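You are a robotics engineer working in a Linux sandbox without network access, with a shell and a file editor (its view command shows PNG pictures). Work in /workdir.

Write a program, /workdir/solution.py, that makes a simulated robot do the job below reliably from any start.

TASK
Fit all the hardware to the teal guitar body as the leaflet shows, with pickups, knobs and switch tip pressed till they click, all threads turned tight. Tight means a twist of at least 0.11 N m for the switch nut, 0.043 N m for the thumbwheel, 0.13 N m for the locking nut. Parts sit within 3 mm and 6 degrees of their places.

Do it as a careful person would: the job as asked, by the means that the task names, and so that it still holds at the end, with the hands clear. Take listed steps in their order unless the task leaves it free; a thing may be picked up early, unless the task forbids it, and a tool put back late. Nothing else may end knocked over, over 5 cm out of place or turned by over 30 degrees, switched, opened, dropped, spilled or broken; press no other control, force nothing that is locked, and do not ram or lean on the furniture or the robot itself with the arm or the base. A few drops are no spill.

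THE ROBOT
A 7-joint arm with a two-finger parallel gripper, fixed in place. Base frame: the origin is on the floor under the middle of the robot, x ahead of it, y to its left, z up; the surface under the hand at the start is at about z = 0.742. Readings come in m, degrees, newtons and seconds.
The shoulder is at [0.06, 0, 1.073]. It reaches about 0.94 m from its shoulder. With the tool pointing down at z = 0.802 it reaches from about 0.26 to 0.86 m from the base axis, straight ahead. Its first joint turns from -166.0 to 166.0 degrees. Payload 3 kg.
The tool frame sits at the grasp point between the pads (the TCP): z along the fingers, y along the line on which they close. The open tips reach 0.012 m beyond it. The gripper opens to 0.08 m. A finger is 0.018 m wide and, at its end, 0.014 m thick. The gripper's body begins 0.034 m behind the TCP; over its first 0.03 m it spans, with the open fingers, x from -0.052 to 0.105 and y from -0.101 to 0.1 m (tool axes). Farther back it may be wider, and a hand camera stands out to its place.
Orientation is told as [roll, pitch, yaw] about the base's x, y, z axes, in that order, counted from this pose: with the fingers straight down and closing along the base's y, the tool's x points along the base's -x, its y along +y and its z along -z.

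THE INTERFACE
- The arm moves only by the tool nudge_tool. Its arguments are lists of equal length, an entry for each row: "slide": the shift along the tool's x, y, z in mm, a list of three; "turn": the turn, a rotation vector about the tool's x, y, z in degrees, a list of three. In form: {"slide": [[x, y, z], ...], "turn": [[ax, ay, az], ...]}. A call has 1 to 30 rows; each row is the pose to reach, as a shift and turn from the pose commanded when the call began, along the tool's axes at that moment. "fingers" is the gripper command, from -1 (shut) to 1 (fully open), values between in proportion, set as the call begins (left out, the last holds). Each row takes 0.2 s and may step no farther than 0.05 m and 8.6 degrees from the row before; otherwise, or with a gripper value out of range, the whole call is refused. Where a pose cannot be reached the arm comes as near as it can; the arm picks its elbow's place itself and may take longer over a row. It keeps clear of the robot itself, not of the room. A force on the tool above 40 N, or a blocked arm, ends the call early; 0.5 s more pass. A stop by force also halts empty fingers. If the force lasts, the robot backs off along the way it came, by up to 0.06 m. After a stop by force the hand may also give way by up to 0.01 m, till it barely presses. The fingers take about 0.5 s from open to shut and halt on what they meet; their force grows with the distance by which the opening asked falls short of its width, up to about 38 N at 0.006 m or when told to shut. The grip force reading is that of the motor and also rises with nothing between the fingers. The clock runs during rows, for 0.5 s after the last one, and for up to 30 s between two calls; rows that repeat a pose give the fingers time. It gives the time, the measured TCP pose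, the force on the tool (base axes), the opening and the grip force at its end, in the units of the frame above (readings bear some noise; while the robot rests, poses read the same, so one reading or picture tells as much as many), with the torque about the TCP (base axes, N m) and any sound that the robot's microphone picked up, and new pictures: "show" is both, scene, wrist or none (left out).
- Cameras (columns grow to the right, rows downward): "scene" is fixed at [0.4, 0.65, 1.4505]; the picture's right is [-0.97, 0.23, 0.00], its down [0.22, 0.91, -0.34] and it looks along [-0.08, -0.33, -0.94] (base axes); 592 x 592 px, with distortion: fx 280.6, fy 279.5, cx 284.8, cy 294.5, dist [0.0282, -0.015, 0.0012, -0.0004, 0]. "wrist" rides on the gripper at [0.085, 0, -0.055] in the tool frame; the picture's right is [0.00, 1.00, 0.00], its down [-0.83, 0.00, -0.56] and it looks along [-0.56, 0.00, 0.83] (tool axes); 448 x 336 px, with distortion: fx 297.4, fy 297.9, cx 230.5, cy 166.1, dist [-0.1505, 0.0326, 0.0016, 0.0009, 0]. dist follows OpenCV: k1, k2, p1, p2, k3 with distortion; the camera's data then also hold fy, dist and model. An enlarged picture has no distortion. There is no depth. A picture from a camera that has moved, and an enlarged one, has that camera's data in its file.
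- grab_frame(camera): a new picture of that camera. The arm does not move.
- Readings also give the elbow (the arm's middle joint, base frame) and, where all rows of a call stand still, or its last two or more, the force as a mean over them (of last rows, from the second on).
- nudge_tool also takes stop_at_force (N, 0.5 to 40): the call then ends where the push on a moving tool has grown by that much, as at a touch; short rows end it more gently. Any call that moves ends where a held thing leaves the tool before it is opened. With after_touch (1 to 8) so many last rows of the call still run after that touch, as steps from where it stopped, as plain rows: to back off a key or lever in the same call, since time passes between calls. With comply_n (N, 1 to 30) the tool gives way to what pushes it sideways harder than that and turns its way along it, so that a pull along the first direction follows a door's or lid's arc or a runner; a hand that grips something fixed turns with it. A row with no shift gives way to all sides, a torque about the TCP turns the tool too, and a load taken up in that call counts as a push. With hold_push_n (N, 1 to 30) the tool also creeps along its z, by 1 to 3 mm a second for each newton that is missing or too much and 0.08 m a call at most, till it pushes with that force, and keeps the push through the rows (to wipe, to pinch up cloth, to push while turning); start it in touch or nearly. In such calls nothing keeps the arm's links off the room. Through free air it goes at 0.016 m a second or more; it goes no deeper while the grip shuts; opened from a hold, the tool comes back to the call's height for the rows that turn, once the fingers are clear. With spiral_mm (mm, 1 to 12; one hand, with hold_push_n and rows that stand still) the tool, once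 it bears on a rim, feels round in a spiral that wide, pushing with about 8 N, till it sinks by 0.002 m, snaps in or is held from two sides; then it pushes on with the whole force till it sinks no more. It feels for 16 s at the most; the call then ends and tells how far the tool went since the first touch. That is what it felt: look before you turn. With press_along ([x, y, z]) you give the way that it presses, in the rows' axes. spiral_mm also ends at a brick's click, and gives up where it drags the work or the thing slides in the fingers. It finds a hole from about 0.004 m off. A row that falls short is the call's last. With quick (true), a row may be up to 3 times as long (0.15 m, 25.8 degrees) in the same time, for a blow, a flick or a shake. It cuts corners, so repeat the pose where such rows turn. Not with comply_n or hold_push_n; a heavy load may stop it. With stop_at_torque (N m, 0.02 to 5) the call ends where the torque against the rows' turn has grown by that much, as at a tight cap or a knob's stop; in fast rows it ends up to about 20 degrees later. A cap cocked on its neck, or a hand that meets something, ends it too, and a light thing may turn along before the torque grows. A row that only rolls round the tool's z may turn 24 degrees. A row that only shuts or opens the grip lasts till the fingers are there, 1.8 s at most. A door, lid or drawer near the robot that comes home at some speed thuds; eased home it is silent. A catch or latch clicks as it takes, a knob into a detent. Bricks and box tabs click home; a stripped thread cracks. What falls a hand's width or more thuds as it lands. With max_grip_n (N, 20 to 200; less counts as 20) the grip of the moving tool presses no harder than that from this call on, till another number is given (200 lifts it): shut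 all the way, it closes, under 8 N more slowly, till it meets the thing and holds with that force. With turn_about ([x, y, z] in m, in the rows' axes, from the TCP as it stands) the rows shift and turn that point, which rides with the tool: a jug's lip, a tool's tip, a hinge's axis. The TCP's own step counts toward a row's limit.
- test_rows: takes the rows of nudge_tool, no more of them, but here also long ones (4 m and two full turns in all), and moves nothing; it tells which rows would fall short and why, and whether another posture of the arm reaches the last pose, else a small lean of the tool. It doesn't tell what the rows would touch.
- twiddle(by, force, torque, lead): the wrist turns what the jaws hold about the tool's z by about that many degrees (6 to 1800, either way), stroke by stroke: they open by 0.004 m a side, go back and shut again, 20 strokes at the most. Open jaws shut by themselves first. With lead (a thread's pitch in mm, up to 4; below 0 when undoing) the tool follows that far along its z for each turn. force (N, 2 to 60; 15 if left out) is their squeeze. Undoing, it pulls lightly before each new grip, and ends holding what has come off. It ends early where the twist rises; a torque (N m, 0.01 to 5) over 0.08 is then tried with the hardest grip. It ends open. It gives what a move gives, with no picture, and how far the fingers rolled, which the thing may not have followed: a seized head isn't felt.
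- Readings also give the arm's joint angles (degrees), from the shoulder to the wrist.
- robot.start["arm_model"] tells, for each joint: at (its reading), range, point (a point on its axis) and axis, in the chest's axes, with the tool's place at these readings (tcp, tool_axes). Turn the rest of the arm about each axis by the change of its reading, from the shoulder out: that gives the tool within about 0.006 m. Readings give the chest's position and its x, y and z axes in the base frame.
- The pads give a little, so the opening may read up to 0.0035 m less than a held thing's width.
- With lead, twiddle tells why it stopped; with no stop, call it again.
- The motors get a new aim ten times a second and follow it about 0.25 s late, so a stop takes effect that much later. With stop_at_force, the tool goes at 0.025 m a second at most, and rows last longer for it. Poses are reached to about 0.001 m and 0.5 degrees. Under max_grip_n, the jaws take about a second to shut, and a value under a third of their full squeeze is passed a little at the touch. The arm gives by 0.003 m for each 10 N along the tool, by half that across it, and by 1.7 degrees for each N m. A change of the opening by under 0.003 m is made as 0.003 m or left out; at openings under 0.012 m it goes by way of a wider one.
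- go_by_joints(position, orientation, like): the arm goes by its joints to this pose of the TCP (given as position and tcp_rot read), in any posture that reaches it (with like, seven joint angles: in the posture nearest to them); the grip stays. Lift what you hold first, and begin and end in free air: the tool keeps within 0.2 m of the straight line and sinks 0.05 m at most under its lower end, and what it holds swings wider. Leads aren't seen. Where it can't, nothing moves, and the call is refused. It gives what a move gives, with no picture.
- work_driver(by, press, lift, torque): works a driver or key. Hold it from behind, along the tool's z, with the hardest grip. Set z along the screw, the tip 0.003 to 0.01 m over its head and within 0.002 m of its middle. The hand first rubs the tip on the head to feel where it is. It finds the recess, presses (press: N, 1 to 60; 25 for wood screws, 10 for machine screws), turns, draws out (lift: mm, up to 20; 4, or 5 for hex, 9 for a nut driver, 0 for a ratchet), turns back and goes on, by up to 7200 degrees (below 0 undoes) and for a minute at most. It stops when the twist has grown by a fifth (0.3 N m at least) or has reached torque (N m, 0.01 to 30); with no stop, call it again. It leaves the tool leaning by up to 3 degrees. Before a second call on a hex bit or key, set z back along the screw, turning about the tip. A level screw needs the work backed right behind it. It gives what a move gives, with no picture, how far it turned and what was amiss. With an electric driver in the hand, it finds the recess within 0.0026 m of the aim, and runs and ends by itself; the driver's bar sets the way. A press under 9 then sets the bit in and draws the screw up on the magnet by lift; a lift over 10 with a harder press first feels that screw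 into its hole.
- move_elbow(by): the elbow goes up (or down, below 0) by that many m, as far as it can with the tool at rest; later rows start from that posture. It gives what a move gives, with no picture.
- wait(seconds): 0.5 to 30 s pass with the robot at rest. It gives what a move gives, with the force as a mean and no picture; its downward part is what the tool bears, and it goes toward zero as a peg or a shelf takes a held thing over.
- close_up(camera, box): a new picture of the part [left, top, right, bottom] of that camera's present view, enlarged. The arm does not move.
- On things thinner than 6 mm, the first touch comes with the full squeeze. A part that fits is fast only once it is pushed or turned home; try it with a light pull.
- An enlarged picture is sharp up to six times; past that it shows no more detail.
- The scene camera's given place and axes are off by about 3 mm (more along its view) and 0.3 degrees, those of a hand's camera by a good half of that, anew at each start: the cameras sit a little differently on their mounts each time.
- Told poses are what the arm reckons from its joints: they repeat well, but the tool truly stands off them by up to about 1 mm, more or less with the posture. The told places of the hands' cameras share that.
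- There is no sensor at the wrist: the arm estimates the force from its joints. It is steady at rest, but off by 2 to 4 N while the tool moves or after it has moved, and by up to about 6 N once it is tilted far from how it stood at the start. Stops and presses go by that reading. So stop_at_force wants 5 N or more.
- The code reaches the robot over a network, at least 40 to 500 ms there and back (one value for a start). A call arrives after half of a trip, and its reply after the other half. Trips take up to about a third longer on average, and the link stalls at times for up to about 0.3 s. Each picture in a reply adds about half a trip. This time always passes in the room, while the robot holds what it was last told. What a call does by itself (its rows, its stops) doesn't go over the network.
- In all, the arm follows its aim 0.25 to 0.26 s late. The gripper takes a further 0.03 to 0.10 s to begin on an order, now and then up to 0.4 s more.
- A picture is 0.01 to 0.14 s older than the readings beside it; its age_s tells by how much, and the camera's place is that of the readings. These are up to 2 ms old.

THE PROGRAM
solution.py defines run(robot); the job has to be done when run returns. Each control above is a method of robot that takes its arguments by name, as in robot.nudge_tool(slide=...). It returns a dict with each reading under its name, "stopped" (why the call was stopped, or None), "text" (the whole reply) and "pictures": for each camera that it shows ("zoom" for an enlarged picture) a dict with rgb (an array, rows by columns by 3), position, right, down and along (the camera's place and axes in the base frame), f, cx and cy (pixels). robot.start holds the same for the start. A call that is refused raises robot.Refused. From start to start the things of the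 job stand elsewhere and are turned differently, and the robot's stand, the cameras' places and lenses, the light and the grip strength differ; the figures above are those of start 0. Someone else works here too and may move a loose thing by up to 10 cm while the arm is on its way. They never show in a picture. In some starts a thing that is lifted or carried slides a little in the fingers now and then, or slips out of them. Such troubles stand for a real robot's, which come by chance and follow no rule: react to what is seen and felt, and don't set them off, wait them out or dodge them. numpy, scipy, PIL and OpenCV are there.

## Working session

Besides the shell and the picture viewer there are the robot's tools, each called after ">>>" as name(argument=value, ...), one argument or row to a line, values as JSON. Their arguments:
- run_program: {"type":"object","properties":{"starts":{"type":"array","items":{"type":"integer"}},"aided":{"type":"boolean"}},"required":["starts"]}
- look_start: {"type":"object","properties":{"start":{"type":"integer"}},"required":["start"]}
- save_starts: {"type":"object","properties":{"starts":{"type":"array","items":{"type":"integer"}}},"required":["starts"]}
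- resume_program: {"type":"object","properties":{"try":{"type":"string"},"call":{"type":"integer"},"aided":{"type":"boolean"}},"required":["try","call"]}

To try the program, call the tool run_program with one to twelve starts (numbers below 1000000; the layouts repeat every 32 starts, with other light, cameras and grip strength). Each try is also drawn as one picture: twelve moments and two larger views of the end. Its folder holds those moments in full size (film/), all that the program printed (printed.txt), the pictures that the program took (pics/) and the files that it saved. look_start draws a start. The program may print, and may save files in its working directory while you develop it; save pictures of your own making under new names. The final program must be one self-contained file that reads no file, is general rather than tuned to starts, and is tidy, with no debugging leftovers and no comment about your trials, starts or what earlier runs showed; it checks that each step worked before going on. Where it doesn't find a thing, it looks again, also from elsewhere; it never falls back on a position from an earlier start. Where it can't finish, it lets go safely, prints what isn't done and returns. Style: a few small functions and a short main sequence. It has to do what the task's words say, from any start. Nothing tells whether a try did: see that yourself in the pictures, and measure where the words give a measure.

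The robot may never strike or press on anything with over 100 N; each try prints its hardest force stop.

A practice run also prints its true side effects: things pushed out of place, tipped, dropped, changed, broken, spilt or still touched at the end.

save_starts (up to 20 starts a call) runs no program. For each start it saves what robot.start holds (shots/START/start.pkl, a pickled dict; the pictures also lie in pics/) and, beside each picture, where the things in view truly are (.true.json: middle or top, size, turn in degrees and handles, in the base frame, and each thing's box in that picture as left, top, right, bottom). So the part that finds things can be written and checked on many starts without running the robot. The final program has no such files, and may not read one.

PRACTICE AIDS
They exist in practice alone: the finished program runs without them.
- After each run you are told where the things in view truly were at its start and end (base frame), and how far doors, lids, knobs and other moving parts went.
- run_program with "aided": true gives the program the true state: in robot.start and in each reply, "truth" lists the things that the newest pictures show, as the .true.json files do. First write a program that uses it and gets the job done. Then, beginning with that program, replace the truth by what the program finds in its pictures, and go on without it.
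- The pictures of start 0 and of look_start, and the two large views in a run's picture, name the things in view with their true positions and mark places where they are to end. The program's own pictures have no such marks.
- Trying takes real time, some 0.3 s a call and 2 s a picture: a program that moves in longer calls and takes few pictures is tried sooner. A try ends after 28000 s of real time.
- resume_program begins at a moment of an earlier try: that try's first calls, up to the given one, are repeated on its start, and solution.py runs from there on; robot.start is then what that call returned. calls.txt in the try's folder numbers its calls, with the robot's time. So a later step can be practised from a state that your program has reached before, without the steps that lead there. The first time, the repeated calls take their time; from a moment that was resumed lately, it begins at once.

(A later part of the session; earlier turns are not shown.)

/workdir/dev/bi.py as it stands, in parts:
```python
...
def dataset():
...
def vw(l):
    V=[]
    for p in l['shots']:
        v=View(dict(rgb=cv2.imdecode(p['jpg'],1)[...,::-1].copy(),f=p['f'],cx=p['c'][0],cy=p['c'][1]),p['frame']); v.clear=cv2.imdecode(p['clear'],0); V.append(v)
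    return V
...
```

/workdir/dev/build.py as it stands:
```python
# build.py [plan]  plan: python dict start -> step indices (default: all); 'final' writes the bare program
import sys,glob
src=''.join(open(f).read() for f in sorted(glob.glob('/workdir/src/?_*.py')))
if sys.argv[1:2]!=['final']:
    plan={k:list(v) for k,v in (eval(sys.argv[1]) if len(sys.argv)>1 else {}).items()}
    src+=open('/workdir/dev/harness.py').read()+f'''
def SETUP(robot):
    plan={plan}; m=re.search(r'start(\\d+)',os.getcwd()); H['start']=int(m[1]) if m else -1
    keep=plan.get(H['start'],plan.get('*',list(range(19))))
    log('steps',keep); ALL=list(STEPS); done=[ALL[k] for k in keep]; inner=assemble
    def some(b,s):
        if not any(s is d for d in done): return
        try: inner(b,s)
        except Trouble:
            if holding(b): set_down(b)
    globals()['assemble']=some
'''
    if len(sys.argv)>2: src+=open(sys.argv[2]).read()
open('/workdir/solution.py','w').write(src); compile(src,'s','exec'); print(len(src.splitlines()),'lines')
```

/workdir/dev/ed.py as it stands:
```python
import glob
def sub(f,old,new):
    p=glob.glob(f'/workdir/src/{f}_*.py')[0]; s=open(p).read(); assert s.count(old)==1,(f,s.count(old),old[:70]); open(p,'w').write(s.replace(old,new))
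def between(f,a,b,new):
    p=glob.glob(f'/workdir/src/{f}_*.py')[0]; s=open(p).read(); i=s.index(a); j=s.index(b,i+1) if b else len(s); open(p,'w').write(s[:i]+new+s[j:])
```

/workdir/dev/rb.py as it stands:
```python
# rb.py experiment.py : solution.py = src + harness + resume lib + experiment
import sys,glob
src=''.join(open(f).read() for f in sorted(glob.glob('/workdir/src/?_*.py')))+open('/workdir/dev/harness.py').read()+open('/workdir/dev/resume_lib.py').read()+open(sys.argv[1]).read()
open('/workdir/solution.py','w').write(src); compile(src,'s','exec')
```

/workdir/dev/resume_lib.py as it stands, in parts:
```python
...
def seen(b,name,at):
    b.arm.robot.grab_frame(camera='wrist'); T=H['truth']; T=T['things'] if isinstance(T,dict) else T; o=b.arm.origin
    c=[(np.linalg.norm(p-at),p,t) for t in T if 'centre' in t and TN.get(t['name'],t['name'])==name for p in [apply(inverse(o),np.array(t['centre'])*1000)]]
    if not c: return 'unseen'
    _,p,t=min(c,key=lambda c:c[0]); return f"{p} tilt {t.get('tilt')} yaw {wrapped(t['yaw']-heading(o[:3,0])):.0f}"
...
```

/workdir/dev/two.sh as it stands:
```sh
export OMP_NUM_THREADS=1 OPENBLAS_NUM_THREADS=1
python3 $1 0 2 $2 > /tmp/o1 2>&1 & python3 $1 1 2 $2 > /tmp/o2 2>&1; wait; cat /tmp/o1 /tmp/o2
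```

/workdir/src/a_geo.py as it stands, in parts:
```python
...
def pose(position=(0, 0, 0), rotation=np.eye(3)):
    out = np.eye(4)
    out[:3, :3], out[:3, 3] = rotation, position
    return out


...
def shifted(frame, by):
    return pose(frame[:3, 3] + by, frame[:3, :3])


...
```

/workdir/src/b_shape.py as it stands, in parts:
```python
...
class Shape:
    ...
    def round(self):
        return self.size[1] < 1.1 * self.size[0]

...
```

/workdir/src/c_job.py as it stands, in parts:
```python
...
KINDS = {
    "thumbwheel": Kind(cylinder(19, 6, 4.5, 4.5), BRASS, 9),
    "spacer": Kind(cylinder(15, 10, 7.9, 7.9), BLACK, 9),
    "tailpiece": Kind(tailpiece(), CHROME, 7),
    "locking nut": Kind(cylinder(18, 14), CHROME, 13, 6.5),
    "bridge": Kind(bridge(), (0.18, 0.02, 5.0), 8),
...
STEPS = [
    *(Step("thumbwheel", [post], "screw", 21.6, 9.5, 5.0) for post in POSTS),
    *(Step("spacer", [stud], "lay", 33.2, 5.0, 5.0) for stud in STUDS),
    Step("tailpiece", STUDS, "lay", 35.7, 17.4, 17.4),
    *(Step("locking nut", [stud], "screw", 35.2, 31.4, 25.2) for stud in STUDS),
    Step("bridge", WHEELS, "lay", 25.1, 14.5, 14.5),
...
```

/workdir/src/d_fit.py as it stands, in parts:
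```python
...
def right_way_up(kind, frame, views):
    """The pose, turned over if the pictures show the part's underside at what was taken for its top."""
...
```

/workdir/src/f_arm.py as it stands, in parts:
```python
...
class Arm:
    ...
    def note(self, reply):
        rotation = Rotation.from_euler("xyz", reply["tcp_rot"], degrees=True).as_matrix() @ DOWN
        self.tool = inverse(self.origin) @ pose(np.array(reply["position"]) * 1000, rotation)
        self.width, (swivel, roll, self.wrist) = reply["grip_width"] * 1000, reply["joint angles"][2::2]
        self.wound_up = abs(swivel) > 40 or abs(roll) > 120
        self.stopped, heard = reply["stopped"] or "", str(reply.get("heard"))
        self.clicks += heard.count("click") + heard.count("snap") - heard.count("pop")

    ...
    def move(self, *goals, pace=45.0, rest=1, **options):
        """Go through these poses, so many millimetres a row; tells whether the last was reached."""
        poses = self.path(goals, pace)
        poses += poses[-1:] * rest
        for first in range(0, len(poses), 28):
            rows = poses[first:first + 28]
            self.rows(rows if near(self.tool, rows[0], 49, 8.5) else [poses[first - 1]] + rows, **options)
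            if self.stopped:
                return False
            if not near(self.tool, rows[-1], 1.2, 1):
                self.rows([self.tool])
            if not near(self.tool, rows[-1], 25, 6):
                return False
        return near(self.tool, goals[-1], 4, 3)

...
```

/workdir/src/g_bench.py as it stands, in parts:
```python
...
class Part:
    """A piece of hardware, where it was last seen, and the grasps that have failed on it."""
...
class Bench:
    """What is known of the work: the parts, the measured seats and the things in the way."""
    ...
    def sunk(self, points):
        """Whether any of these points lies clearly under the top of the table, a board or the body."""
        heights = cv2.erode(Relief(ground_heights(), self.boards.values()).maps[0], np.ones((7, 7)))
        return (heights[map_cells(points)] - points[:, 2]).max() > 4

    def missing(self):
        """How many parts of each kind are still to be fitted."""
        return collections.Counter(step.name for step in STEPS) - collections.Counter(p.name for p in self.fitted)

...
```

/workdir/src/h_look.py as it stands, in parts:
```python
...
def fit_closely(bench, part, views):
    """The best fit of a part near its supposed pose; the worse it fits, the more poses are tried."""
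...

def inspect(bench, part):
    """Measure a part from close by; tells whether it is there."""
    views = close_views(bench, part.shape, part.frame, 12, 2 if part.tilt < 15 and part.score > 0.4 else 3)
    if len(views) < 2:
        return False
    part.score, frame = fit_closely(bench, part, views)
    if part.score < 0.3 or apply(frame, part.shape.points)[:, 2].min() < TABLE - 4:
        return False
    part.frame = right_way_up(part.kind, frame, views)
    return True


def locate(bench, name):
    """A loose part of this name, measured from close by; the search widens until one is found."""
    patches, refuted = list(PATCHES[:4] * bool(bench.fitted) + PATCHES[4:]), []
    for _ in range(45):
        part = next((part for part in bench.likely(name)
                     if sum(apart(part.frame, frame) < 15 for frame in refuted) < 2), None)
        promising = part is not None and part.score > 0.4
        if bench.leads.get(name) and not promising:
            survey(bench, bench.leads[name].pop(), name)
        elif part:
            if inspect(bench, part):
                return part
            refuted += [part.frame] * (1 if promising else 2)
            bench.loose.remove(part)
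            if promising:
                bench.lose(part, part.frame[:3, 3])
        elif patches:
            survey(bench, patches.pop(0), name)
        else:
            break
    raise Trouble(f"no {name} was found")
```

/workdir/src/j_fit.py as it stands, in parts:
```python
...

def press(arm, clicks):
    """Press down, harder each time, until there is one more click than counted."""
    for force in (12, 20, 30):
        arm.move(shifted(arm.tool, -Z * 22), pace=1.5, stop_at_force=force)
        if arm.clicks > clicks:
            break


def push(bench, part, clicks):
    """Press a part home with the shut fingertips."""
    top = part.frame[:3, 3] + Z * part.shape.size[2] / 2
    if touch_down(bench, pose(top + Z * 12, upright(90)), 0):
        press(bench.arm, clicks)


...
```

```bash
cd /workdir/dev; cat > e6.py <<'EOF'
FOLDER='026_start240'
def experiment(b):
    a=b.arm; place=pose((115.8,-41.6,0)); step=STEPS[6]
    def S(): return seen(b,step.name,place[:3,3]+Z*35)
    r=a.robot.r.start; print(r['text'][:1500]); print(a.tool[:3,3],r['ft_force'])
    for k in range(3):
        a.note(a.robot.wait(seconds=0.5)); print('wait',a.tool[:3,3],H['last']['ft_force'],S())
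    for force in (7,14,14):
        a.move(shifted(a.tool,-Z*10),pace=2,stop_at_force=force); print(force,a.tool[:3,3],H['last']['ft_force'],a.stopped)
        a.note(a.robot.wait(seconds=0.5)); print('wait',a.tool[:3,3],H['last']['ft_force'],S())
EOF
python3 rb.py e6.py
```

```text
(no output)
```

>>> resume_program(
  try="026_start240",
  call=365,
  aided=true,
)

```text
start 240: the program ran to its end; ended at 888 s after 15 calls; force stops 0; side effects: eg lock1 is still touched; picture: runs/031_start240/film.png
truly, at the start (base frame, m): small pickup ring middle [0.062, 0.627, 0.757], turned 45.0 degrees; large pickup ring middle [0.11, 0.675, 0.757], turned 45.0 degrees; switch washer middle [-0.007, 0.624, 0.756], turned -45.0 degrees; bridge middle [0.535, 0.235, 0.754], turned 12.0 degrees; tailpiece middle [0.587, 0.332, 0.762], turned 45.0 degrees; spacer middle [0.451, 0.197, 0.753], turned 25.0 degrees; spacer middle [0.633, 0.439, 0.745], turned 6.0 degrees; neck pickup middle [0.23, 0.828, 0.757], turned -23.0 degrees; bridge pickup middle [0.121, 0.818, 0.758], turned -136.0 degrees; switch nut middle [0.03, 0.587, 0.758], turned -45.0 degrees; switch tip middle [0.039, 0.506, 0.745], turned 163.0 degrees; thumbwheel middle [0.519, 0.332, 0.758], turned -45.0 degrees; locking nut middle [0.566, 0.285, 0.755], turned 18.0 degrees; thumbwheel middle [0.484, 0.297, 0.758], turned -45.0 degrees; locking nut middle [0.423, 0.12, 0.747], turned 85.0 degrees; volume knob middle [0.745, 0.429, 0.747], turned -130.0 degrees
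truly, at the end (base frame, m): small pickup ring middle [0.062, 0.627, 0.757], turned 45.0 degrees; large pickup ring middle [0.11, 0.675, 0.757], turned 45.0 degrees; switch washer middle [-0.007, 0.624, 0.756], turned -45.0 degrees; bridge middle [0.535, 0.235, 0.754], turned 12.0 degrees; tailpiece middle [0.404, 0.395, 0.801], turned 134.0 degrees; spacer middle [0.375, 0.367, 0.789], turned 18.0 degrees; neck pickup middle [0.23, 0.828, 0.757], turned -23.0 degrees; bridge pickup middle [0.121, 0.818, 0.758], turned -136.0 degrees; switch nut middle [0.03, 0.587, 0.758], turned -45.0 degrees; switch tip middle [0.039, 0.506, 0.745], turned 163.0 degrees; thumbwheel middle [0.396, 0.456, 0.789], turned 21.0 degrees; locking nut middle [0.434, 0.424, 0.809], turned 5.0 degrees; thumbwheel middle [0.344, 0.404, 0.789], turned 40.0 degrees; locking nut middle [0.376, 0.366, 0.815], turned 145.0 degrees; volume knob middle [0.745, 0.429, 0.747], turned -130.0 degrees; tone knob middle [0.383, 0.168, 0.747], turned -20.0 degrees
time_s: 870.5
position: [0.3762, 0.3677, 0.8267]
tcp_rot: [-0.2, 0.0, 45.1]
ft_force: [-1.0, 2.6, -8.1]
wrist_torque: [-0.07, 0.14, 0.16]
grip_width: 0.0168
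gripper_force: 41.7
joint angles: [30.9, 17.2, 16.7, 139.9, -12.6, 24.2, 13.4]
elbow: [0.193, 0.1071, 1.3511]
joints allow a turn about the tool's z of: [160.0, -250.0]
chest position: [0.0, 0.0002, 1.0732]
chest axes: [[1.0, 0.0, -0.0001], [0.0, 1.0, -0.0001], [0.0001, 0.0001, 1.0]]
stopped in row 5: the force on the tool changed by as much as was asked; the commanded pose now lies on the row's line, as far along as the tool got
[115.2 -41.3  42.6] [-1.0, 2.6, -8.1]
wait [116.  -39.6  46.9] [-1.5, 0.4, -0.9] [116.3 -41.3  34.9] tilt 0 yaw -170
wait [116.  -39.6  46.9] [-1.4, 0.7, -0.9] [116.3 -41.3  34.9] tilt 0 yaw -170
wait [116.  -39.6  46.9] [-1.5, 0.5, -0.8] [116.3 -41.3  34.9] tilt 0 yaw -170
7 [115.5 -40.9  42.5] [-0.4, 0.2, 1.6] stopped in row 5: the force on the tool changed by as much as was asked; the commanded pose now lies on the row's line, as far along as the tool got
wait [115.5 -40.8  42.5] [-0.1, 0.1, 0.4] [116.3 -42.7  30.9] tilt 1 yaw -170
14 [115.5 -40.8  42.5] [0.5, 0.7, 1.0] stopped in row 5: the force on the tool changed by as much as was asked; the commanded pose now lies on the row's line, as far along as the tool got
wait [115.5 -40.8  42.5] [0.0, 0.6, 1.3] [116.3 -42.7  30.9] tilt 1 yaw -170
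14 [115.4 -40.8  42.4] [-1.8, -0.4, 2.4] stopped in row 5: the force on the tool changed by as much as was asked; the commanded pose now lies on the row's line, as far along as the tool got
wait [115.4 -40.8  42.5] [-0.3, 0.2, 0.4] [116.3 -42.7  30.9] tilt 0 yaw -170
```

```bash
cd /workdir/dev; cat > p.py <<'EOF'
from ed import *
sub('f','''            if self.stopped:
                return False
''','''            if self.stopped:
                self.note(self.robot.wait(seconds=0.5))  # the hand may still spring back after a stop
                return False
''')
between('j','def press(arm','def push(','''def press(arm, clicks):
    """Press down, harder each time, until there is one more click than counted, then gently to the very end."""
    for force in (12, 20, 30):
        if arm.clicks == clicks:
            arm.move(shifted(arm.tool, -Z * 22), pace=1.5, stop_at_force=force)
    arm.move(shifted(arm.tool, -Z * 22), pace=1.5, stop_at_force=12)


''')
sub('j','if arm.clicks == clicks:','if arm.clicks <= clicks:')
sub('h','''def inspect(bench, part):''','''def mistaken(bench, part, views):
    """Whether a missing part of the same colour fits the pictures better; if so, that one is noted in this place."""
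    for twin in (Part(name, part.frame, 0) for name in bench.missing() if name != part.name):
        if twin.kind.colour == part.kind.colour and twin.shape.round == part.shape.round:
            twin.score, twin.frame = fit_closely(bench, twin, views)
            if twin.score > max(part.score, 0.42):
                bench.loose.append(twin)
                return True
    return False


def inspect(bench, part):''')
sub('h','''    part.frame = right_way_up(part.kind, frame, views)
    return True
''','''    part.frame = right_way_up(part.kind, frame, views)
    return part.score > 0.6 or part not in bench.loose or not mistaken(bench, part, views)
''')
sub('h','for _ in range(45):','for _ in range(90):')
EOF
python3 p.py
cat > t43.py <<'EOF'
from bi import *
D=[l for l in dataset() if l['key'][:3] in('023','026') and l['ok'] and not l['fin']]
t=time.time(); R=[]
def B(l,miss): return types.SimpleNamespace(cast=l['cast'],loose=[],missing=lambda:miss,sunk=lambda P:Bench.sunk(types.SimpleNamespace(boards={}),P))
A=[l for l in D if l['name'] in('locking nut','spacer','tailpiece','switch tip') and l['after']<.46]; C=[l for l in D if l['name']=='switch nut']
for l in A[int(sys.argv[1])::2]:
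    V=vw(l); b=B(l,list(KINDS)); p=Part(l['name'],l['frame'],l['after'])
    if mistaken(b,p,V): print('REJECTED',l['key'],l['n'],l['name'],l['after'],b.loose[0].name,b.loose[0].score)
for l in C[int(sys.argv[1])::2]:
    V=vw(l); b=B(l,list(KINDS)); p=Part('locking nut',shifted(l['frame'],-Z*3),.5); p.score,p.frame=fit_closely(b,p,V)
    r=mistaken(b,p,V); print(l['key'],f'{p.score:.2f}',r,r and round(b.loose[0].score,2),end='; ')
print(len(A),time.time()-t)
EOF
timeout 570 bash two.sh t43.py
```

```text
023_start103 0.44 True 0.48; 023_start108 0.39 True 0.45; 023_start118 0.45 True 0.56; 023_start120 0.45 True 0.52; 023_start123 0.42 True 0.5; 023_start29 0.51 True 0.57; 026_start224 0.43 True 0.55; 026_start227 0.44 True 0.48; 026_start229 0.43 True 0.49; 026_start232 0.33 True 0.54; 026_start234 0.46 True 0.54; 026_start239 0.44 True 0.52; 53 75.48155617713928
023_start107 0.47 True 0.55; 023_start110 0.47 True 0.53; 023_start119 0.44 True 0.49; 023_start122 0.47 True 0.54; 023_start126 0.48 True 0.57; 023_start97 0.47 True 0.55; 026_start226 0.40 True 0.45; 026_start228 0.50 True 0.58; 026_start230 0.43 True 0.46; 026_start233 0.44 True 0.54; 026_start237 0.45 True 0.53; 026_start240 0.47 True 0.55; 53 69.00146842002869
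```

```bash
cd /workdir/dev; awk 'length>120{print FILENAME": "FNR": "length}' ../src/*.py; python3 build.py; cp -r ../src old/src032; timeout 200 python3 dry.py 0 2>&1 | tail -3
```

```text
1839 lines

real 6 cpu 6 robot 652 calls 329
[np.float64(-201.12002232320424), np.float64(100.22786146673172)]
```

>>> run_program(
  starts=[273,274,275,276,277,281,284,287,285,268,280,257],
)

```text
start 273: the program ran to its end; ended at 1992 s after 1039 calls; force stops 0; side effects: none; picture: runs/032_start273/film.png
truly, at the start (base frame, m): small pickup ring middle [0.097, 0.521, 0.757], turned 45.0 degrees; large pickup ring middle [0.145, 0.569, 0.757], turned 45.0 degrees; bridge middle [0.71, 0.231, 0.754], turned -142.0 degrees; tailpiece middle [0.625, 0.237, 0.759], turned 136.0 degrees; spacer middle [0.74, 0.401, 0.745], turned 120.0 degrees; spacer middle [0.473, -0.001, 0.745], turned 20.0 degrees; neck pickup middle [0.295, 0.811, 0.753], turned 38.0 degrees; bridge pickup middle [0.146, 0.659, 0.761], turned -127.0 degrees; thumbwheel middle [0.554, 0.226, 0.758], turned -45.0 degrees; locking nut middle [0.728, 0.337, 0.747], turned 90.0 degrees; thumbwheel middle [0.519, 0.191, 0.758], turned -45.0 degrees; locking nut middle [0.553, 0.157, 0.755], turned -64.0 degrees; volume knob middle [0.585, 0.095, 0.755], turned 52.0 degrees; tone knob middle [0.455, 0.101, 0.755], turned -45.0 degrees; volume knob middle [0.53, 0.091, 0.755], turned 139.0 degrees; tone knob middle [0.432, 0.058, 0.747], turned -129.0 degrees
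truly, at the end (base frame, m): small pickup ring middle [0.307, 0.423, 0.786], turned -45.0 degrees; large pickup ring middle [0.371, 0.359, 0.786], turned -45.0 degrees; switch washer middle [0.206, 0.4, 0.785], turned -87.0 degrees; bridge middle [0.406, 0.322, 0.798], turned 135.0 degrees; tailpiece middle [0.44, 0.288, 0.801], turned 134.0 degrees; spacer middle [0.411, 0.259, 0.789], turned -116.0 degrees; spacer middle [0.469, 0.317, 0.789], turned 64.0 degrees; neck pickup middle [0.307, 0.423, 0.781], turned 135.0 degrees; bridge pickup middle [0.37, 0.359, 0.781], turned 135.0 degrees; switch nut middle [0.206, 0.4, 0.789], turned -50.0 degrees; switch tip middle [0.206, 0.4, 0.809], turned -58.0 degrees; thumbwheel middle [0.432, 0.349, 0.789], turned -126.0 degrees; locking nut middle [0.411, 0.259, 0.809], turned 151.0 degrees; thumbwheel middle [0.379, 0.297, 0.789], turned -128.0 degrees; locking nut middle [0.469, 0.317, 0.809], turned -81.0 degrees; volume knob middle [0.43, 0.424, 0.794], turned 142.0 degrees
All the hardware is fitted.
real 2610 cpu 171 robot 1992 calls 1039

start 274: the program ran to its end; ended at 2037 s after 925 calls; force stops 0; side effects: none; picture: runs/032_start274/film.png
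truly, at the start (base frame, m): small pickup ring middle [0.026, 0.592, 0.757], turned 45.0 degrees; large pickup ring middle [0.074, 0.64, 0.757], turned 45.0 degrees; switch washer middle [-0.042, 0.588, 0.756], turned -45.0 degrees; bridge middle [0.636, 0.262, 0.746], turned -34.0 degrees; tailpiece middle [0.552, 0.297, 0.762], turned 45.0 degrees; spacer middle [0.46, 0.111, 0.753], turned 160.0 degrees; spacer middle [0.656, 0.392, 0.745], turned -9.0 degrees; neck pickup middle [0.264, 0.802, 0.753], turned -129.0 degrees; bridge pickup middle [0.081, 0.778, 0.758], turned 5.0 degrees; switch nut middle [-0.006, 0.552, 0.758], turned -45.0 degrees; switch tip middle [-0.032, 0.647, 0.745], turned 113.0 degrees; thumbwheel middle [0.484, 0.297, 0.758], turned -45.0 degrees; locking nut middle [0.701, 0.426, 0.747], turned -32.0 degrees; thumbwheel middle [0.448, 0.262, 0.758], turned -45.0 degrees; locking nut middle [0.471, 0.233, 0.755], turned 117.0 degrees; volume knob middle [0.438, 0.167, 0.755], turned 82.0 degrees
truly, at the end (base frame, m): small pickup ring middle [0.234, 0.495, 0.786], turned -46.0 degrees; large pickup ring middle [0.297, 0.432, 0.786], turned -46.0 degrees; switch washer middle [0.134, 0.472, 0.785], turned -121.0 degrees; bridge middle [0.333, 0.395, 0.798], turned -45.0 degrees; tailpiece middle [0.367, 0.361, 0.801], turned 135.0 degrees; spacer middle [0.339, 0.332, 0.789], turned 156.0 degrees; spacer middle [0.397, 0.389, 0.789], turned -62.0 degrees; neck pickup middle [0.234, 0.495, 0.781], turned 134.0 degrees; bridge pickup middle [0.297, 0.431, 0.781], turned 134.0 degrees; switch nut middle [0.134, 0.472, 0.789], turned -50.0 degrees; switch tip middle [0.134, 0.472, 0.809], turned -75.0 degrees; thumbwheel middle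 [0.359, 0.421, 0.789], turned -14.0 degrees; locking nut middle [0.338, 0.331, 0.809], turned 37.0 degrees; thumbwheel middle [0.307, 0.369, 0.789], turned -98.0 degrees; locking nut middle [0.397, 0.389, 0.809], turned 108.0 degrees; volume knob middle [0.444, 0.444, 0.794], turned 127.0 degrees
All the hardware is fitted.
real 2515 cpu 169 robot 2037 calls 925

start 275: the program ran to its end; ended at 1882 s after 980 calls; force stops 0; side effects: none; picture: runs/032_start275/film.png
truly, at the start (base frame, m): small pickup ring middle [0.026, 0.592, 0.757], turned 45.0 degrees; large pickup ring middle [0.074, 0.64, 0.757], turned 45.0 degrees; switch washer middle [-0.042, 0.588, 0.756], turned -45.0 degrees; bridge middle [0.658, 0.371, 0.746], turned 46.0 degrees; tailpiece middle [0.552, 0.297, 0.762], turned 45.0 degrees; spacer middle [0.667, 0.413, 0.745], turned 55.0 degrees; spacer middle [0.438, 0.129, 0.753], turned -159.0 degrees; neck pickup middle [0.071, 0.771, 0.757], turned -12.0 degrees; bridge pickup middle [0.24, 0.832, 0.753], turned -138.0 degrees; switch nut middle [-0.006, 0.552, 0.758], turned -45.0 degrees; switch tip middle [0.124, 0.748, 0.753], turned -4.0 degrees; thumbwheel middle [0.484, 0.297, 0.758], turned -45.0 degrees; locking nut middle [0.481, 0.161, 0.755], turned 66.0 degrees; thumbwheel middle [0.448, 0.262, 0.758], turned -45.0 degrees; locking nut middle [0.559, 0.209, 0.755], turned 120.0 degrees; volume knob middle [0.508, 0.218, 0.755], turned -37.0 degrees
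truly, at the end (base frame, m): small pickup ring middle [0.234, 0.494, 0.786], turned -47.0 degrees; large pickup ring middle [0.297, 0.431, 0.786], turned -45.0 degrees; switch washer middle [0.134, 0.472, 0.785], turned -10.0 degrees; bridge middle [0.333, 0.394, 0.798], turned -46.0 degrees; tailpiece middle [0.367, 0.359, 0.801], turned 134.0 degrees; spacer middle [0.338, 0.331, 0.789], turned -72.0 degrees; spacer middle [0.397, 0.388, 0.789], turned -72.0 degrees; neck pickup middle [0.234, 0.495, 0.781], turned 134.0 degrees; bridge pickup middle [0.297, 0.43, 0.781], turned -46.0 degrees; switch nut middle [0.133, 0.471, 0.789], turned -16.0 degrees; switch tip middle [0.133, 0.471, 0.808], turned -96.0 degrees; thumbwheel middle [0.359, 0.42, 0.789], turned -113.0 degrees; locking nut middle [0.338, 0.33, 0.809], turned -30.0 degrees; thumbwheel middle [0.306, 0.368, 0.789], turned 23.0 degrees; locking nut middle [0.396, 0.388, 0.809], turned 105.0 degrees; volume knob middle [0.357, 0.495, 0.794], turned -43.0 degrees
All the hardware is fitted.
real 2526 cpu 141 robot 1882 calls 980

start 276: the program ran to its end; ended at 1932 s after 898 calls; force stops 0; side effects: none; picture: runs/032_start276/film.png
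truly, at the start (base frame, m): small pickup ring middle [0.168, 0.521, 0.757], turned 45.0 degrees; large pickup ring middle [0.216, 0.569, 0.757], turned 45.0 degrees; switch washer middle [0.099, 0.518, 0.756], turned -45.0 degrees; bridge middle [0.721, 0.137, 0.753], turned -133.0 degrees; tailpiece middle [0.742, 0.191, 0.757], turned -130.0 degrees; spacer middle [0.668, 0.208, 0.753], turned -123.0 degrees; spacer middle [0.615, 0.173, 0.753], turned 51.0 degrees; neck pickup middle [0.387, 0.738, 0.753], turned 55.0 degrees; bridge pickup middle [0.301, 0.682, 0.761], turned -75.0 degrees; switch nut middle [0.136, 0.481, 0.758], turned -45.0 degrees; switch tip middle [0.122, 0.437, 0.745], turned 155.0 degrees; thumbwheel middle [0.625, 0.226, 0.758], turned -45.0 degrees; locking nut middle [0.641, 0.124, 0.755], turned 44.0 degrees; thumbwheel middle [0.59, 0.191, 0.758], turned -45.0 degrees; locking nut middle [0.594, 0.013, 0.75], turned 134.0 degrees; volume knob middle [0.763, 0.316, 0.747], turned -11.0 degrees
truly, at the end (base frame, m): small pickup ring middle [0.378, 0.423, 0.786], turned -45.0 degrees; large pickup ring middle [0.441, 0.359, 0.786], turned -46.0 degrees; switch washer middle [0.276, 0.4, 0.785], turned -33.0 degrees; bridge middle [0.476, 0.323, 0.799], turned -46.0 degrees; tailpiece middle [0.511, 0.288, 0.801], turned 134.0 degrees; spacer middle [0.54, 0.317, 0.789], turned -126.0 degrees; spacer middle [0.482, 0.26, 0.789], turned 9.0 degrees; neck pickup middle [0.378, 0.423, 0.781], turned 135.0 degrees; bridge pickup middle [0.441, 0.359, 0.781], turned -45.0 degrees; switch nut middle [0.277, 0.4, 0.789], turned -29.0 degrees; switch tip middle [0.277, 0.4, 0.809], turned -68.0 degrees; thumbwheel middle [0.503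, 0.349, 0.789], turned 22.0 degrees; locking nut middle [0.54, 0.317, 0.809], turned 63.0 degrees; thumbwheel middle [0.45, 0.297, 0.789], turned 22.0 degrees; locking nut middle [0.482, 0.259, 0.809], turned 38.0 degrees; volume knob middle [0.587, 0.371, 0.794], turned -98.0 degrees
All the hardware is fitted.
real 2606 cpu 138 robot 1932 calls 898

start 277: the program ran to its end; ended at 2137 s after 997 calls; force stops 0; side effects: none; picture: runs/032_start277/film.png
truly, at the start (base frame, m): small pickup ring middle [0.537, 0.4, 0.757], turned 0.0 degrees; large pickup ring middle [0.605, 0.4, 0.757], turned 0.0 degrees; switch washer middle [0.486, 0.446, 0.756], turned -90.0 degrees; bridge middle [0.828, -0.216, 0.746], turned 82.0 degrees; tailpiece middle [0.617, -0.269, 0.747], turned 86.0 degrees; spacer middle [0.462, -0.262, 0.745], turned -37.0 degrees; neck pickup middle [0.68, 0.4, 0.761], turned 29.0 degrees; bridge pickup middle [0.843, 0.394, 0.753], turned 177.0 degrees; switch nut middle [0.486, 0.394, 0.758], turned -90.0 degrees; switch tip middle [0.647, 0.507, 0.745], turned -34.0 degrees; locking nut middle [0.515, -0.26, 0.747], turned 14.0 degrees; thumbwheel middle [0.602, -0.132, 0.758], turned -90.0 degrees; locking nut middle [0.571, -0.176, 0.755], turned 73.0 degrees; volume knob middle [0.633, -0.185, 0.755], turned 102.0 degrees; tone knob middle [0.494, -0.216, 0.755], turned 1.0 degrees; volume knob middle [0.436, -0.172, 0.747], turned -78.0 degrees
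truly, at the end (base frame, m): small pickup ring middle [0.616, 0.185, 0.786], turned -90.0 degrees; large pickup ring middle [0.616, 0.094, 0.786], turned -90.0 degrees; switch washer middle [0.528, 0.238, 0.785], turned -38.0 degrees; bridge middle [0.616, 0.043, 0.799], turned -90.0 degrees; tailpiece middle [0.616, -0.005, 0.801], turned -90.0 degrees; spacer middle [0.657, -0.006, 0.789], turned -156.0 degrees; spacer middle [0.575, -0.005, 0.789], turned -12.0 degrees; neck pickup middle [0.616, 0.184, 0.781], turned 90.0 degrees; bridge pickup middle [0.616, 0.094, 0.781], turned 90.0 degrees; switch nut middle [0.528, 0.238, 0.789], turned -96.0 degrees; switch tip middle [0.528, 0.238, 0.808], turned 154.0 degrees; thumbwheel middle [0.653, 0.043, 0.789], turned -23.0 degrees; locking nut middle [0.657, -0.006, 0.809], turned 5.0 degrees; thumbwheel middle [0.579, 0.043, 0.789], turned -24.0 degrees; locking nut middle [0.575, -0.006, 0.809], turned 43.0 degrees; volume knob middle [0.704, 0.098, 0.794], turned 78.0 degrees
All the hardware is fitted.
real 2715 cpu 193 robot 2137 calls 997

start 281: the program ran to its end; ended at 1688 s after 924 calls; force stops 0; side effects: none; picture: runs/032_start281/film.png
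truly, at the start (base frame, m): small pickup ring middle [0.238, 0.38, 0.757], turned 45.0 degrees; large pickup ring middle [0.286, 0.428, 0.757], turned 45.0 degrees; switch washer middle [0.17, 0.376, 0.756], turned -45.0 degrees; bridge middle [0.869, 0.169, 0.746], turned -66.0 degrees; tailpiece middle [0.764, 0.085, 0.762], turned 45.0 degrees; spacer middle [0.687, -0.083, 0.753], turned -134.0 degrees; spacer middle [0.834, 0.039, 0.745], turned -130.0 degrees; neck pickup middle [0.324, 0.608, 0.753], turned -69.0 degrees; bridge pickup middle [0.451, 0.651, 0.753], turned 95.0 degrees; switch nut middle [0.206, 0.339, 0.758], turned -45.0 degrees; switch tip middle [0.334, 0.479, 0.753], turned 148.0 degrees; thumbwheel middle [0.696, 0.085, 0.758], turned -45.0 degrees; locking nut middle [0.801, 0.139, 0.755], turned -149.0 degrees; thumbwheel middle [0.66, 0.049, 0.758], turned -45.0 degrees; locking nut middle [0.879, 0.105, 0.747], turned 63.0 degrees; volume knob middle [0.617, -0.132, 0.747], turned 166.0 degrees
truly, at the end (base frame, m): small pickup ring middle [0.448, 0.282, 0.786], turned -45.0 degrees; large pickup ring middle [0.511, 0.219, 0.786], turned -45.0 degrees; switch washer middle [0.347, 0.259, 0.785], turned -79.0 degrees; bridge middle [0.848, 0.147, 0.746], turned -69.0 degrees; tailpiece middle [0.582, 0.148, 0.801], turned 135.0 degrees; spacer middle [0.553, 0.119, 0.789], turned -43.0 degrees; neck pickup middle [0.448, 0.282, 0.781], turned 135.0 degrees; bridge pickup middle [0.511, 0.219, 0.781], turned 135.0 degrees; switch nut middle [0.206, 0.339, 0.758], turned -45.0 degrees; switch tip middle [0.334, 0.48, 0.753], turned 59.0 degrees; thumbwheel middle [0.521, 0.156, 0.789], turned -9.0 degrees; locking nut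 middle [0.611, 0.177, 0.809], turned -174.0 degrees; thumbwheel middle [0.573, 0.209, 0.789], turned -120.0 degrees; locking nut middle [0.553, 0.119, 0.809], turned -177.0 degrees; volume knob middle [0.617, -0.132, 0.747], turned 166.0 degrees; volume knob middle [0.719, 0.031, 0.755], turned -135.0 degrees
Stopped: it found no way there; nothing moved. Still to be fitted: washer, switch nut, switch tip, volume knob, volume knob, tone knob, tone knob.
real 2089 cpu 276 robot 1688 calls 924

start 284: the program ran to its end; ended at 1720 s after 925 calls; force stops 0; side effects: none; picture: runs/032_start284/film.png
truly, at the start (base frame, m): small pickup ring middle [0.089, 0.522, 0.757], turned 47.0 degrees; large pickup ring middle [0.135, 0.572, 0.757], turned 47.0 degrees; switch washer middle [0.021, 0.515, 0.756], turned -43.0 degrees; bridge middle [0.73, 0.274, 0.746], turned -144.0 degrees; tailpiece middle [0.622, 0.226, 0.762], turned 45.0 degrees; spacer middle [0.677, 0.172, 0.748], turned 20.0 degrees; spacer middle [0.471, -0.001, 0.745], turned -21.0 degrees; neck pickup middle [0.298, 0.729, 0.753], turned -81.0 degrees; bridge pickup middle [0.218, 0.762, 0.757], turned 138.0 degrees; switch nut middle [0.059, 0.48, 0.758], turned -43.0 degrees; switch tip middle [0.154, 0.326, 0.745], turned -22.0 degrees; thumbwheel middle [0.554, 0.226, 0.758], turned -45.0 degrees; locking nut middle [0.566, 0.055, 0.747], turned -91.0 degrees; thumbwheel middle [0.519, 0.191, 0.758], turned -45.0 degrees; locking nut middle [0.619, 0.112, 0.747], turned 29.0 degrees; volume knob middle [0.494, 0.141, 0.755], turned -45.0 degrees
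truly, at the end (base frame, m): small pickup ring middle [0.306, 0.424, 0.786], turned -46.0 degrees; large pickup ring middle [0.369, 0.361, 0.786], turned -45.0 degrees; switch washer middle [0.206, 0.399, 0.785], turned 97.0 degrees; bridge middle [0.405, 0.324, 0.798], turned 135.0 degrees; tailpiece middle [0.44, 0.29, 0.801], turned -45.0 degrees; spacer middle [0.411, 0.261, 0.789], turned 112.0 degrees; spacer middle [0.47, 0.319, 0.789], turned -39.0 degrees; neck pickup middle [0.306, 0.424, 0.781], turned -45.0 degrees; bridge pickup middle [0.37, 0.36, 0.781], turned -45.0 degrees; switch nut middle [0.206, 0.4, 0.789], turned -53.0 degrees; switch tip middle [0.206, 0.4, 0.809], turned -31.0 degrees; thumbwheel middle [0.38, 0.298, 0.789], turned -132.0 degrees; locking nut middle [0.469, 0.319, 0.809], turned -101.0 degrees; thumbwheel middle [0.432, 0.35, 0.789], turned 23.0 degrees; locking nut middle [0.411, 0.261, 0.809], turned 20.0 degrees; volume knob middle [0.516, 0.374, 0.794], turned -48.0 degrees
All the hardware is fitted.
real 2310 cpu 132 robot 1720 calls 925

start 287: the program ran to its end; ended at 1891 s after 936 calls; force stops 0; side effects: none; picture: runs/032_start287/film.png
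truly, at the start (base frame, m): small pickup ring middle [0.062, 0.627, 0.757], turned 45.0 degrees; large pickup ring middle [0.11, 0.675, 0.757], turned 45.0 degrees; switch washer middle [-0.007, 0.624, 0.756], turned -45.0 degrees; bridge middle [0.591, 0.334, 0.754], turned -44.0 degrees; tailpiece middle [0.706, 0.416, 0.747], turned -137.0 degrees; spacer middle [0.417, 0.15, 0.747], turned -48.0 degrees; spacer middle [0.489, 0.121, 0.745], turned 39.0 degrees; neck pickup middle [0.235, 0.77, 0.761], turned -125.0 degrees; bridge pickup middle [0.117, 0.789, 0.76], turned -61.0 degrees; switch nut middle [0.03, 0.587, 0.758], turned -45.0 degrees; switch tip middle [-0.024, 0.695, 0.745], turned 102.0 degrees; thumbwheel middle [0.519, 0.332, 0.758], turned -45.0 degrees; locking nut middle [0.532, 0.257, 0.755], turned 155.0 degrees; thumbwheel middle [0.484, 0.297, 0.758], turned -45.0 degrees; locking nut middle [0.578, 0.234, 0.755], turned -30.0 degrees; volume knob middle [0.588, 0.279, 0.755], turned -30.0 degrees
truly, at the end (base frame, m): small pickup ring middle [0.272, 0.529, 0.786], turned -45.0 degrees; large pickup ring middle [0.334, 0.466, 0.786], turned -45.0 degrees; switch washer middle [0.17, 0.506, 0.785], turned -129.0 degrees; bridge middle [0.37, 0.429, 0.798], turned 135.0 degrees; tailpiece middle [0.405, 0.394, 0.801], turned 134.0 degrees; spacer middle [0.375, 0.366, 0.789], turned 22.0 degrees; spacer middle [0.434, 0.423, 0.789], turned 46.0 degrees; neck pickup middle [0.271, 0.53, 0.781], turned 134.0 degrees; bridge pickup middle [0.335, 0.465, 0.781], turned 134.0 degrees; switch nut middle [0.171, 0.506, 0.789], turned -57.0 degrees; switch tip middle [0.171, 0.506, 0.809], turned 125.0 degrees; thumbwheel middle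 [0.344, 0.403, 0.789], turned -116.0 degrees; locking nut middle [0.434, 0.423, 0.809], turned 142.0 degrees; thumbwheel middle [0.397, 0.455, 0.789], turned -104.0 degrees; locking nut middle [0.376, 0.365, 0.809], turned -38.0 degrees; volume knob middle [0.481, 0.478, 0.794], turned -50.0 degrees
All the hardware is fitted.
real 2437 cpu 122 robot 1891 calls 936

start 285: the program ran to its end; ended at 1649 s after 846 calls; force stops 0; side effects: none; picture: runs/032_start285/film.png
truly, at the start (base frame, m): small pickup ring middle [0.168, 0.521, 0.757], turned 45.0 degrees; large pickup ring middle [0.216, 0.569, 0.757], turned 45.0 degrees; switch washer middle [0.099, 0.518, 0.756], turned -45.0 degrees; bridge middle [0.753, 0.303, 0.751], turned -23.0 degrees; tailpiece middle [0.693, 0.226, 0.762], turned 45.0 degrees; spacer middle [0.52, 0.047, 0.745], turned -59.0 degrees; spacer middle [0.632, 0.051, 0.745], turned -107.0 degrees; neck pickup middle [0.183, 0.688, 0.753], turned -53.0 degrees; bridge pickup middle [0.396, 0.755, 0.753], turned -176.0 degrees; switch nut middle [0.136, 0.481, 0.758], turned -45.0 degrees; switch tip middle [0.137, 0.399, 0.745], turned 117.0 degrees; thumbwheel middle [0.625, 0.226, 0.758], turned -45.0 degrees; locking nut middle [0.71, 0.131, 0.75], turned -63.0 degrees; thumbwheel middle [0.59, 0.191, 0.758], turned -45.0 degrees; locking nut middle [0.513, 0.093, 0.755], turned 21.0 degrees; volume knob middle [0.565, 0.141, 0.755], turned -45.0 degrees
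truly, at the end (base frame, m): small pickup ring middle [0.377, 0.424, 0.786], turned -45.0 degrees; large pickup ring middle [0.44, 0.36, 0.786], turned -45.0 degrees; switch washer middle [0.276, 0.401, 0.785], turned -75.0 degrees; bridge middle [0.475, 0.323, 0.798], turned -46.0 degrees; tailpiece middle [0.51, 0.289, 0.801], turned 134.0 degrees; spacer middle [0.539, 0.317, 0.789], turned -60.0 degrees; spacer middle [0.481, 0.26, 0.789], turned 167.0 degrees; neck pickup middle [0.377, 0.424, 0.781], turned 135.0 degrees; bridge pickup middle [0.44, 0.36, 0.781], turned 135.0 degrees; switch nut middle [0.276, 0.401, 0.789], turned -59.0 degrees; switch tip middle [0.276, 0.401, 0.809], turned -76.0 degrees; thumbwheel middle [0.502, 0.349, 0.789], turned -120.0 degrees; locking nut middle [0.48, 0.259, 0.809], turned -19.0 degrees; thumbwheel middle [0.449, 0.297, 0.789], turned 23.0 degrees; locking nut middle [0.539, 0.317, 0.809], turned -4.0 degrees; volume knob middle [0.5, 0.424, 0.794], turned 3.0 degrees
All the hardware is fitted.
real 2222 cpu 125 robot 1649 calls 846

start 268: the program ran to its end; ended at 2070 s after 985 calls; force stops 0; side effects: none; picture: runs/032_start268/film.png
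truly, at the start (base frame, m): small pickup ring middle [0.051, 0.622, 0.757], turned 47.0 degrees; large pickup ring middle [0.097, 0.671, 0.757], turned 47.0 degrees; bridge middle [0.609, 0.359, 0.754], turned -82.0 degrees; tailpiece middle [0.702, 0.435, 0.747], turned 93.0 degrees; spacer middle [0.677, 0.457, 0.745], turned -12.0 degrees; spacer middle [0.545, 0.163, 0.745], turned -114.0 degrees; neck pickup middle [0.189, 0.769, 0.761], turned 47.0 degrees; bridge pickup middle [0.284, 0.83, 0.753], turned 120.0 degrees; switch tip middle [0.15, 0.717, 0.753], turned -178.0 degrees; thumbwheel middle [0.519, 0.332, 0.758], turned -45.0 degrees; locking nut middle [0.587, 0.264, 0.755], turned -45.0 degrees; thumbwheel middle [0.484, 0.297, 0.758], turned -45.0 degrees; locking nut middle [0.494, 0.245, 0.755], turned 44.0 degrees; volume knob middle [0.452, 0.095, 0.747], turned 145.0 degrees; tone knob middle [0.388, 0.163, 0.747], turned -24.0 degrees; volume knob middle [0.486, 0.153, 0.755], turned -100.0 degrees
truly, at the end (base frame, m): small pickup ring middle [0.271, 0.53, 0.786], turned -46.0 degrees; large pickup ring middle [0.334, 0.465, 0.786], turned 135.0 degrees; switch washer middle [0.17, 0.507, 0.785], turned -84.0 degrees; bridge middle [0.37, 0.43, 0.798], turned 135.0 degrees; tailpiece middle [0.404, 0.395, 0.801], turned -45.0 degrees; spacer middle [0.433, 0.424, 0.789], turned 38.0 degrees; spacer middle [0.375, 0.366, 0.789], turned -30.0 degrees; neck pickup middle [0.271, 0.53, 0.781], turned -46.0 degrees; bridge pickup middle [0.334, 0.466, 0.781], turned -45.0 degrees; switch nut middle [0.17, 0.506, 0.789], turned -33.0 degrees; switch tip middle [0.17, 0.506, 0.809], turned -52.0 degrees; thumbwheel middle [0.396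, 0.456, 0.789], turned -47.0 degrees; locking nut middle [0.433, 0.424, 0.809], turned -52.0 degrees; thumbwheel middle [0.344, 0.404, 0.789], turned 22.0 degrees; locking nut middle [0.375, 0.366, 0.809], turned 7.0 degrees; volume knob middle [0.48, 0.479, 0.794], turned -34.0 degrees
All the hardware is fitted.
real 2717 cpu 147 robot 2070 calls 985

start 280: the program ran to its end; ended at 1731 s after 889 calls; force stops 0; side effects: none; picture: runs/032_start280/film.png
truly, at the start (base frame, m): small pickup ring middle [0.045, 0.562, 0.757], turned 52.0 degrees; large pickup ring middle [0.087, 0.616, 0.757], turned 52.0 degrees; switch washer middle [-0.022, 0.55, 0.756], turned -38.0 degrees; bridge middle [0.695, 0.249, 0.752], turned 102.0 degrees; tailpiece middle [0.587, 0.262, 0.762], turned 45.0 degrees; spacer middle [0.672, 0.341, 0.745], turned -161.0 degrees; spacer middle [0.428, 0.139, 0.753], turned -124.0 degrees; neck pickup middle [0.215, 0.807, 0.753], turned 102.0 degrees; bridge pickup middle [0.13, 0.671, 0.761], turned 52.0 degrees; switch nut middle [0.019, 0.518, 0.758], turned -38.0 degrees; switch tip middle [-0.093, 0.594, 0.745], turned -136.0 degrees; thumbwheel middle [0.519, 0.262, 0.758], turned -45.0 degrees; locking nut middle [0.528, 0.206, 0.755], turned 110.0 degrees; thumbwheel middle [0.484, 0.226, 0.758], turned -45.0 degrees; locking nut middle [0.601, 0.15, 0.749], turned 58.0 degrees; volume knob middle [0.501, 0.163, 0.755], turned 16.0 degrees
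truly, at the end (base frame, m): small pickup ring middle [0.27, 0.46, 0.786], turned -45.0 degrees; large pickup ring middle [0.334, 0.395, 0.786], turned -45.0 degrees; switch washer middle [0.17, 0.436, 0.785], turned -16.0 degrees; bridge middle [0.37, 0.359, 0.798], turned 135.0 degrees; tailpiece middle [0.405, 0.325, 0.801], turned 135.0 degrees; spacer middle [0.434, 0.354, 0.789], turned 159.0 degrees; spacer middle [0.376, 0.296, 0.789], turned 41.0 degrees; neck pickup middle [0.271, 0.459, 0.781], turned 135.0 degrees; bridge pickup middle [0.334, 0.395, 0.781], turned -45.0 degrees; switch nut middle [0.17, 0.435, 0.789], turned -36.0 degrees; switch tip middle [0.17, 0.435, 0.809], turned -57.0 degrees; thumbwheel middle [0.396, 0.385, 0.789], turned 21.0 degrees; locking nut middle [0.434, 0.353, 0.809], turned 99.0 degrees; thumbwheel middle [0.344, 0.333, 0.789], turned -114.0 degrees; locking nut middle [0.376, 0.295, 0.809], turned -159.0 degrees; volume knob middle [0.481, 0.408, 0.794], turned 12.0 degrees
All the hardware is fitted.
real 2328 cpu 120 robot 1731 calls 889

start 257: the program ran to its end; ended at 2580 s after 1184 calls; force stops 2, the hardest at 44 N; side effects: none; picture: runs/032_start257/film.png
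truly, at the start (base frame, m): small pickup ring middle [0.133, 0.583, 0.757], turned 44.0 degrees; large pickup ring middle [0.182, 0.63, 0.757], turned 44.0 degrees; bridge middle [0.552, 0.026, 0.746], turned -157.0 degrees; tailpiece middle [0.622, 0.226, 0.762], turned 45.0 degrees; spacer middle [0.72, 0.31, 0.745], turned 83.0 degrees; spacer middle [0.677, 0.169, 0.745], turned -116.0 degrees; neck pickup middle [0.338, 0.739, 0.758], turned -13.0 degrees; bridge pickup middle [0.232, 0.679, 0.761], turned 44.0 degrees; thumbwheel middle [0.554, 0.226, 0.758], turned -45.0 degrees; locking nut middle [0.753, 0.341, 0.747], turned 138.0 degrees; thumbwheel middle [0.519, 0.191, 0.758], turned -45.0 degrees; locking nut middle [0.621, 0.133, 0.755], turned -128.0 degrees; volume knob middle [0.52, 0.125, 0.755], turned 114.0 degrees; tone knob middle [0.428, 0.052, 0.747], turned 135.0 degrees; volume knob middle [0.59, 0.1, 0.755], turned 17.0 degrees; tone knob middle [0.588, 0.192, 0.755], turned -178.0 degrees
truly, at the end (base frame, m): small pickup ring middle [0.304, 0.424, 0.786], turned -45.0 degrees; large pickup ring middle [0.367, 0.36, 0.786], turned -46.0 degrees; switch washer middle [0.204, 0.401, 0.785], turned -146.0 degrees; bridge middle [0.325, 0.231, 0.79], turned 52.0 degrees; tailpiece middle [0.437, 0.29, 0.801], turned 135.0 degrees; spacer middle [0.466, 0.318, 0.789], turned 46.0 degrees; spacer middle [0.408, 0.261, 0.789], turned -43.0 degrees; neck pickup middle [0.304, 0.424, 0.781], turned 135.0 degrees; bridge pickup middle [0.367, 0.36, 0.781], turned -46.0 degrees; switch nut middle [0.203, 0.401, 0.789], turned -54.0 degrees; switch tip middle [0.203, 0.401, 0.808], turned -29.0 degrees; thumbwheel middle [0.429, 0.35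, 0.789], turned -111.0 degrees; locking nut middle [0.408, 0.26, 0.809], turned -8.0 degrees; thumbwheel middle [0.377, 0.298, 0.789], turned -127.0 degrees; locking nut middle [0.467, 0.318, 0.809], turned -156.0 degrees; volume knob middle [0.514, 0.373, 0.794], turned 153.0 degrees
All the hardware is fitted.
real 3137 cpu 239 robot 2580 calls 1184
```

```bash
cd /workdir; for d in runs/032_start*; do echo == $d snaps $(grep -c "heard.*snap" $d/log.txt) twists $(grep -c "torque asked" $d/log.txt); grep -nE "TROUBLE|heard.*(pop|thud|crack)|screw -> False|left the tool|lower -> False|finish -> False|REFUSED|40 N" $d/log.txt | cut -c1-150 | head -14; done
```

```text
== runs/032_start257 snaps 8 twists 5
61:   545  240    stop stopped in row 1: the held thing left the tool; the commanded pose is  at [374.4  82.7  13. ]
200:  1529  642   assemble TROUBLE the bridge could not be picked up
305:  2083  898    heard pop
395:  2460 1111    stop stopped in row 4: the force on the tool passed its limit at 40 N (the  at [  72.1 -100.3   29.4]
== runs/032_start268 snaps 8 twists 5
196:  1363  616   heard pop
197:  1363  616   spiral stopped in row 1: it sank and bears again, or is held from two sides; the commanded pose is now the measured one 0]] | heard:
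200:  1369  622   lower -> False w 47.8 part at [18.2 -8.1 21.4] tilt 6 yaw -0 place [16.8 -1.4  1. ] aim [-0.  -1.4]
== runs/032_start273 snaps 7 twists 5
== runs/032_start274 snaps 7 twists 5
== runs/032_start275 snaps 7 twists 5
89:   651  335   lower -> False w 17.1 part at [116.8  -2.1  44. ] tilt 2 yaw 180 place [115.4  -0.7   1. ] aim [0. 0.]
== runs/032_start276 snaps 7 twists 5
92:   715  334   lower -> False w 17.3 part at [116.7  -3.4  43.3] tilt 1 yaw -0 place [116.2  -1.8   0.9] aim [0. 0.]
== runs/032_start277 snaps 7 twists 5
== runs/032_start280 snaps 7 twists 5
== runs/032_start281 snaps 2 twists 4
154:  1341  712   assemble TROUBLE no bridge was found
242:  1683  921   REFUSED go_by_joints it found no way there; nothing moved
== runs/032_start284 snaps 7 twists 5
== runs/032_start285 snaps 7 twists 5
== runs/032_start287 snaps 7 twists 5
```

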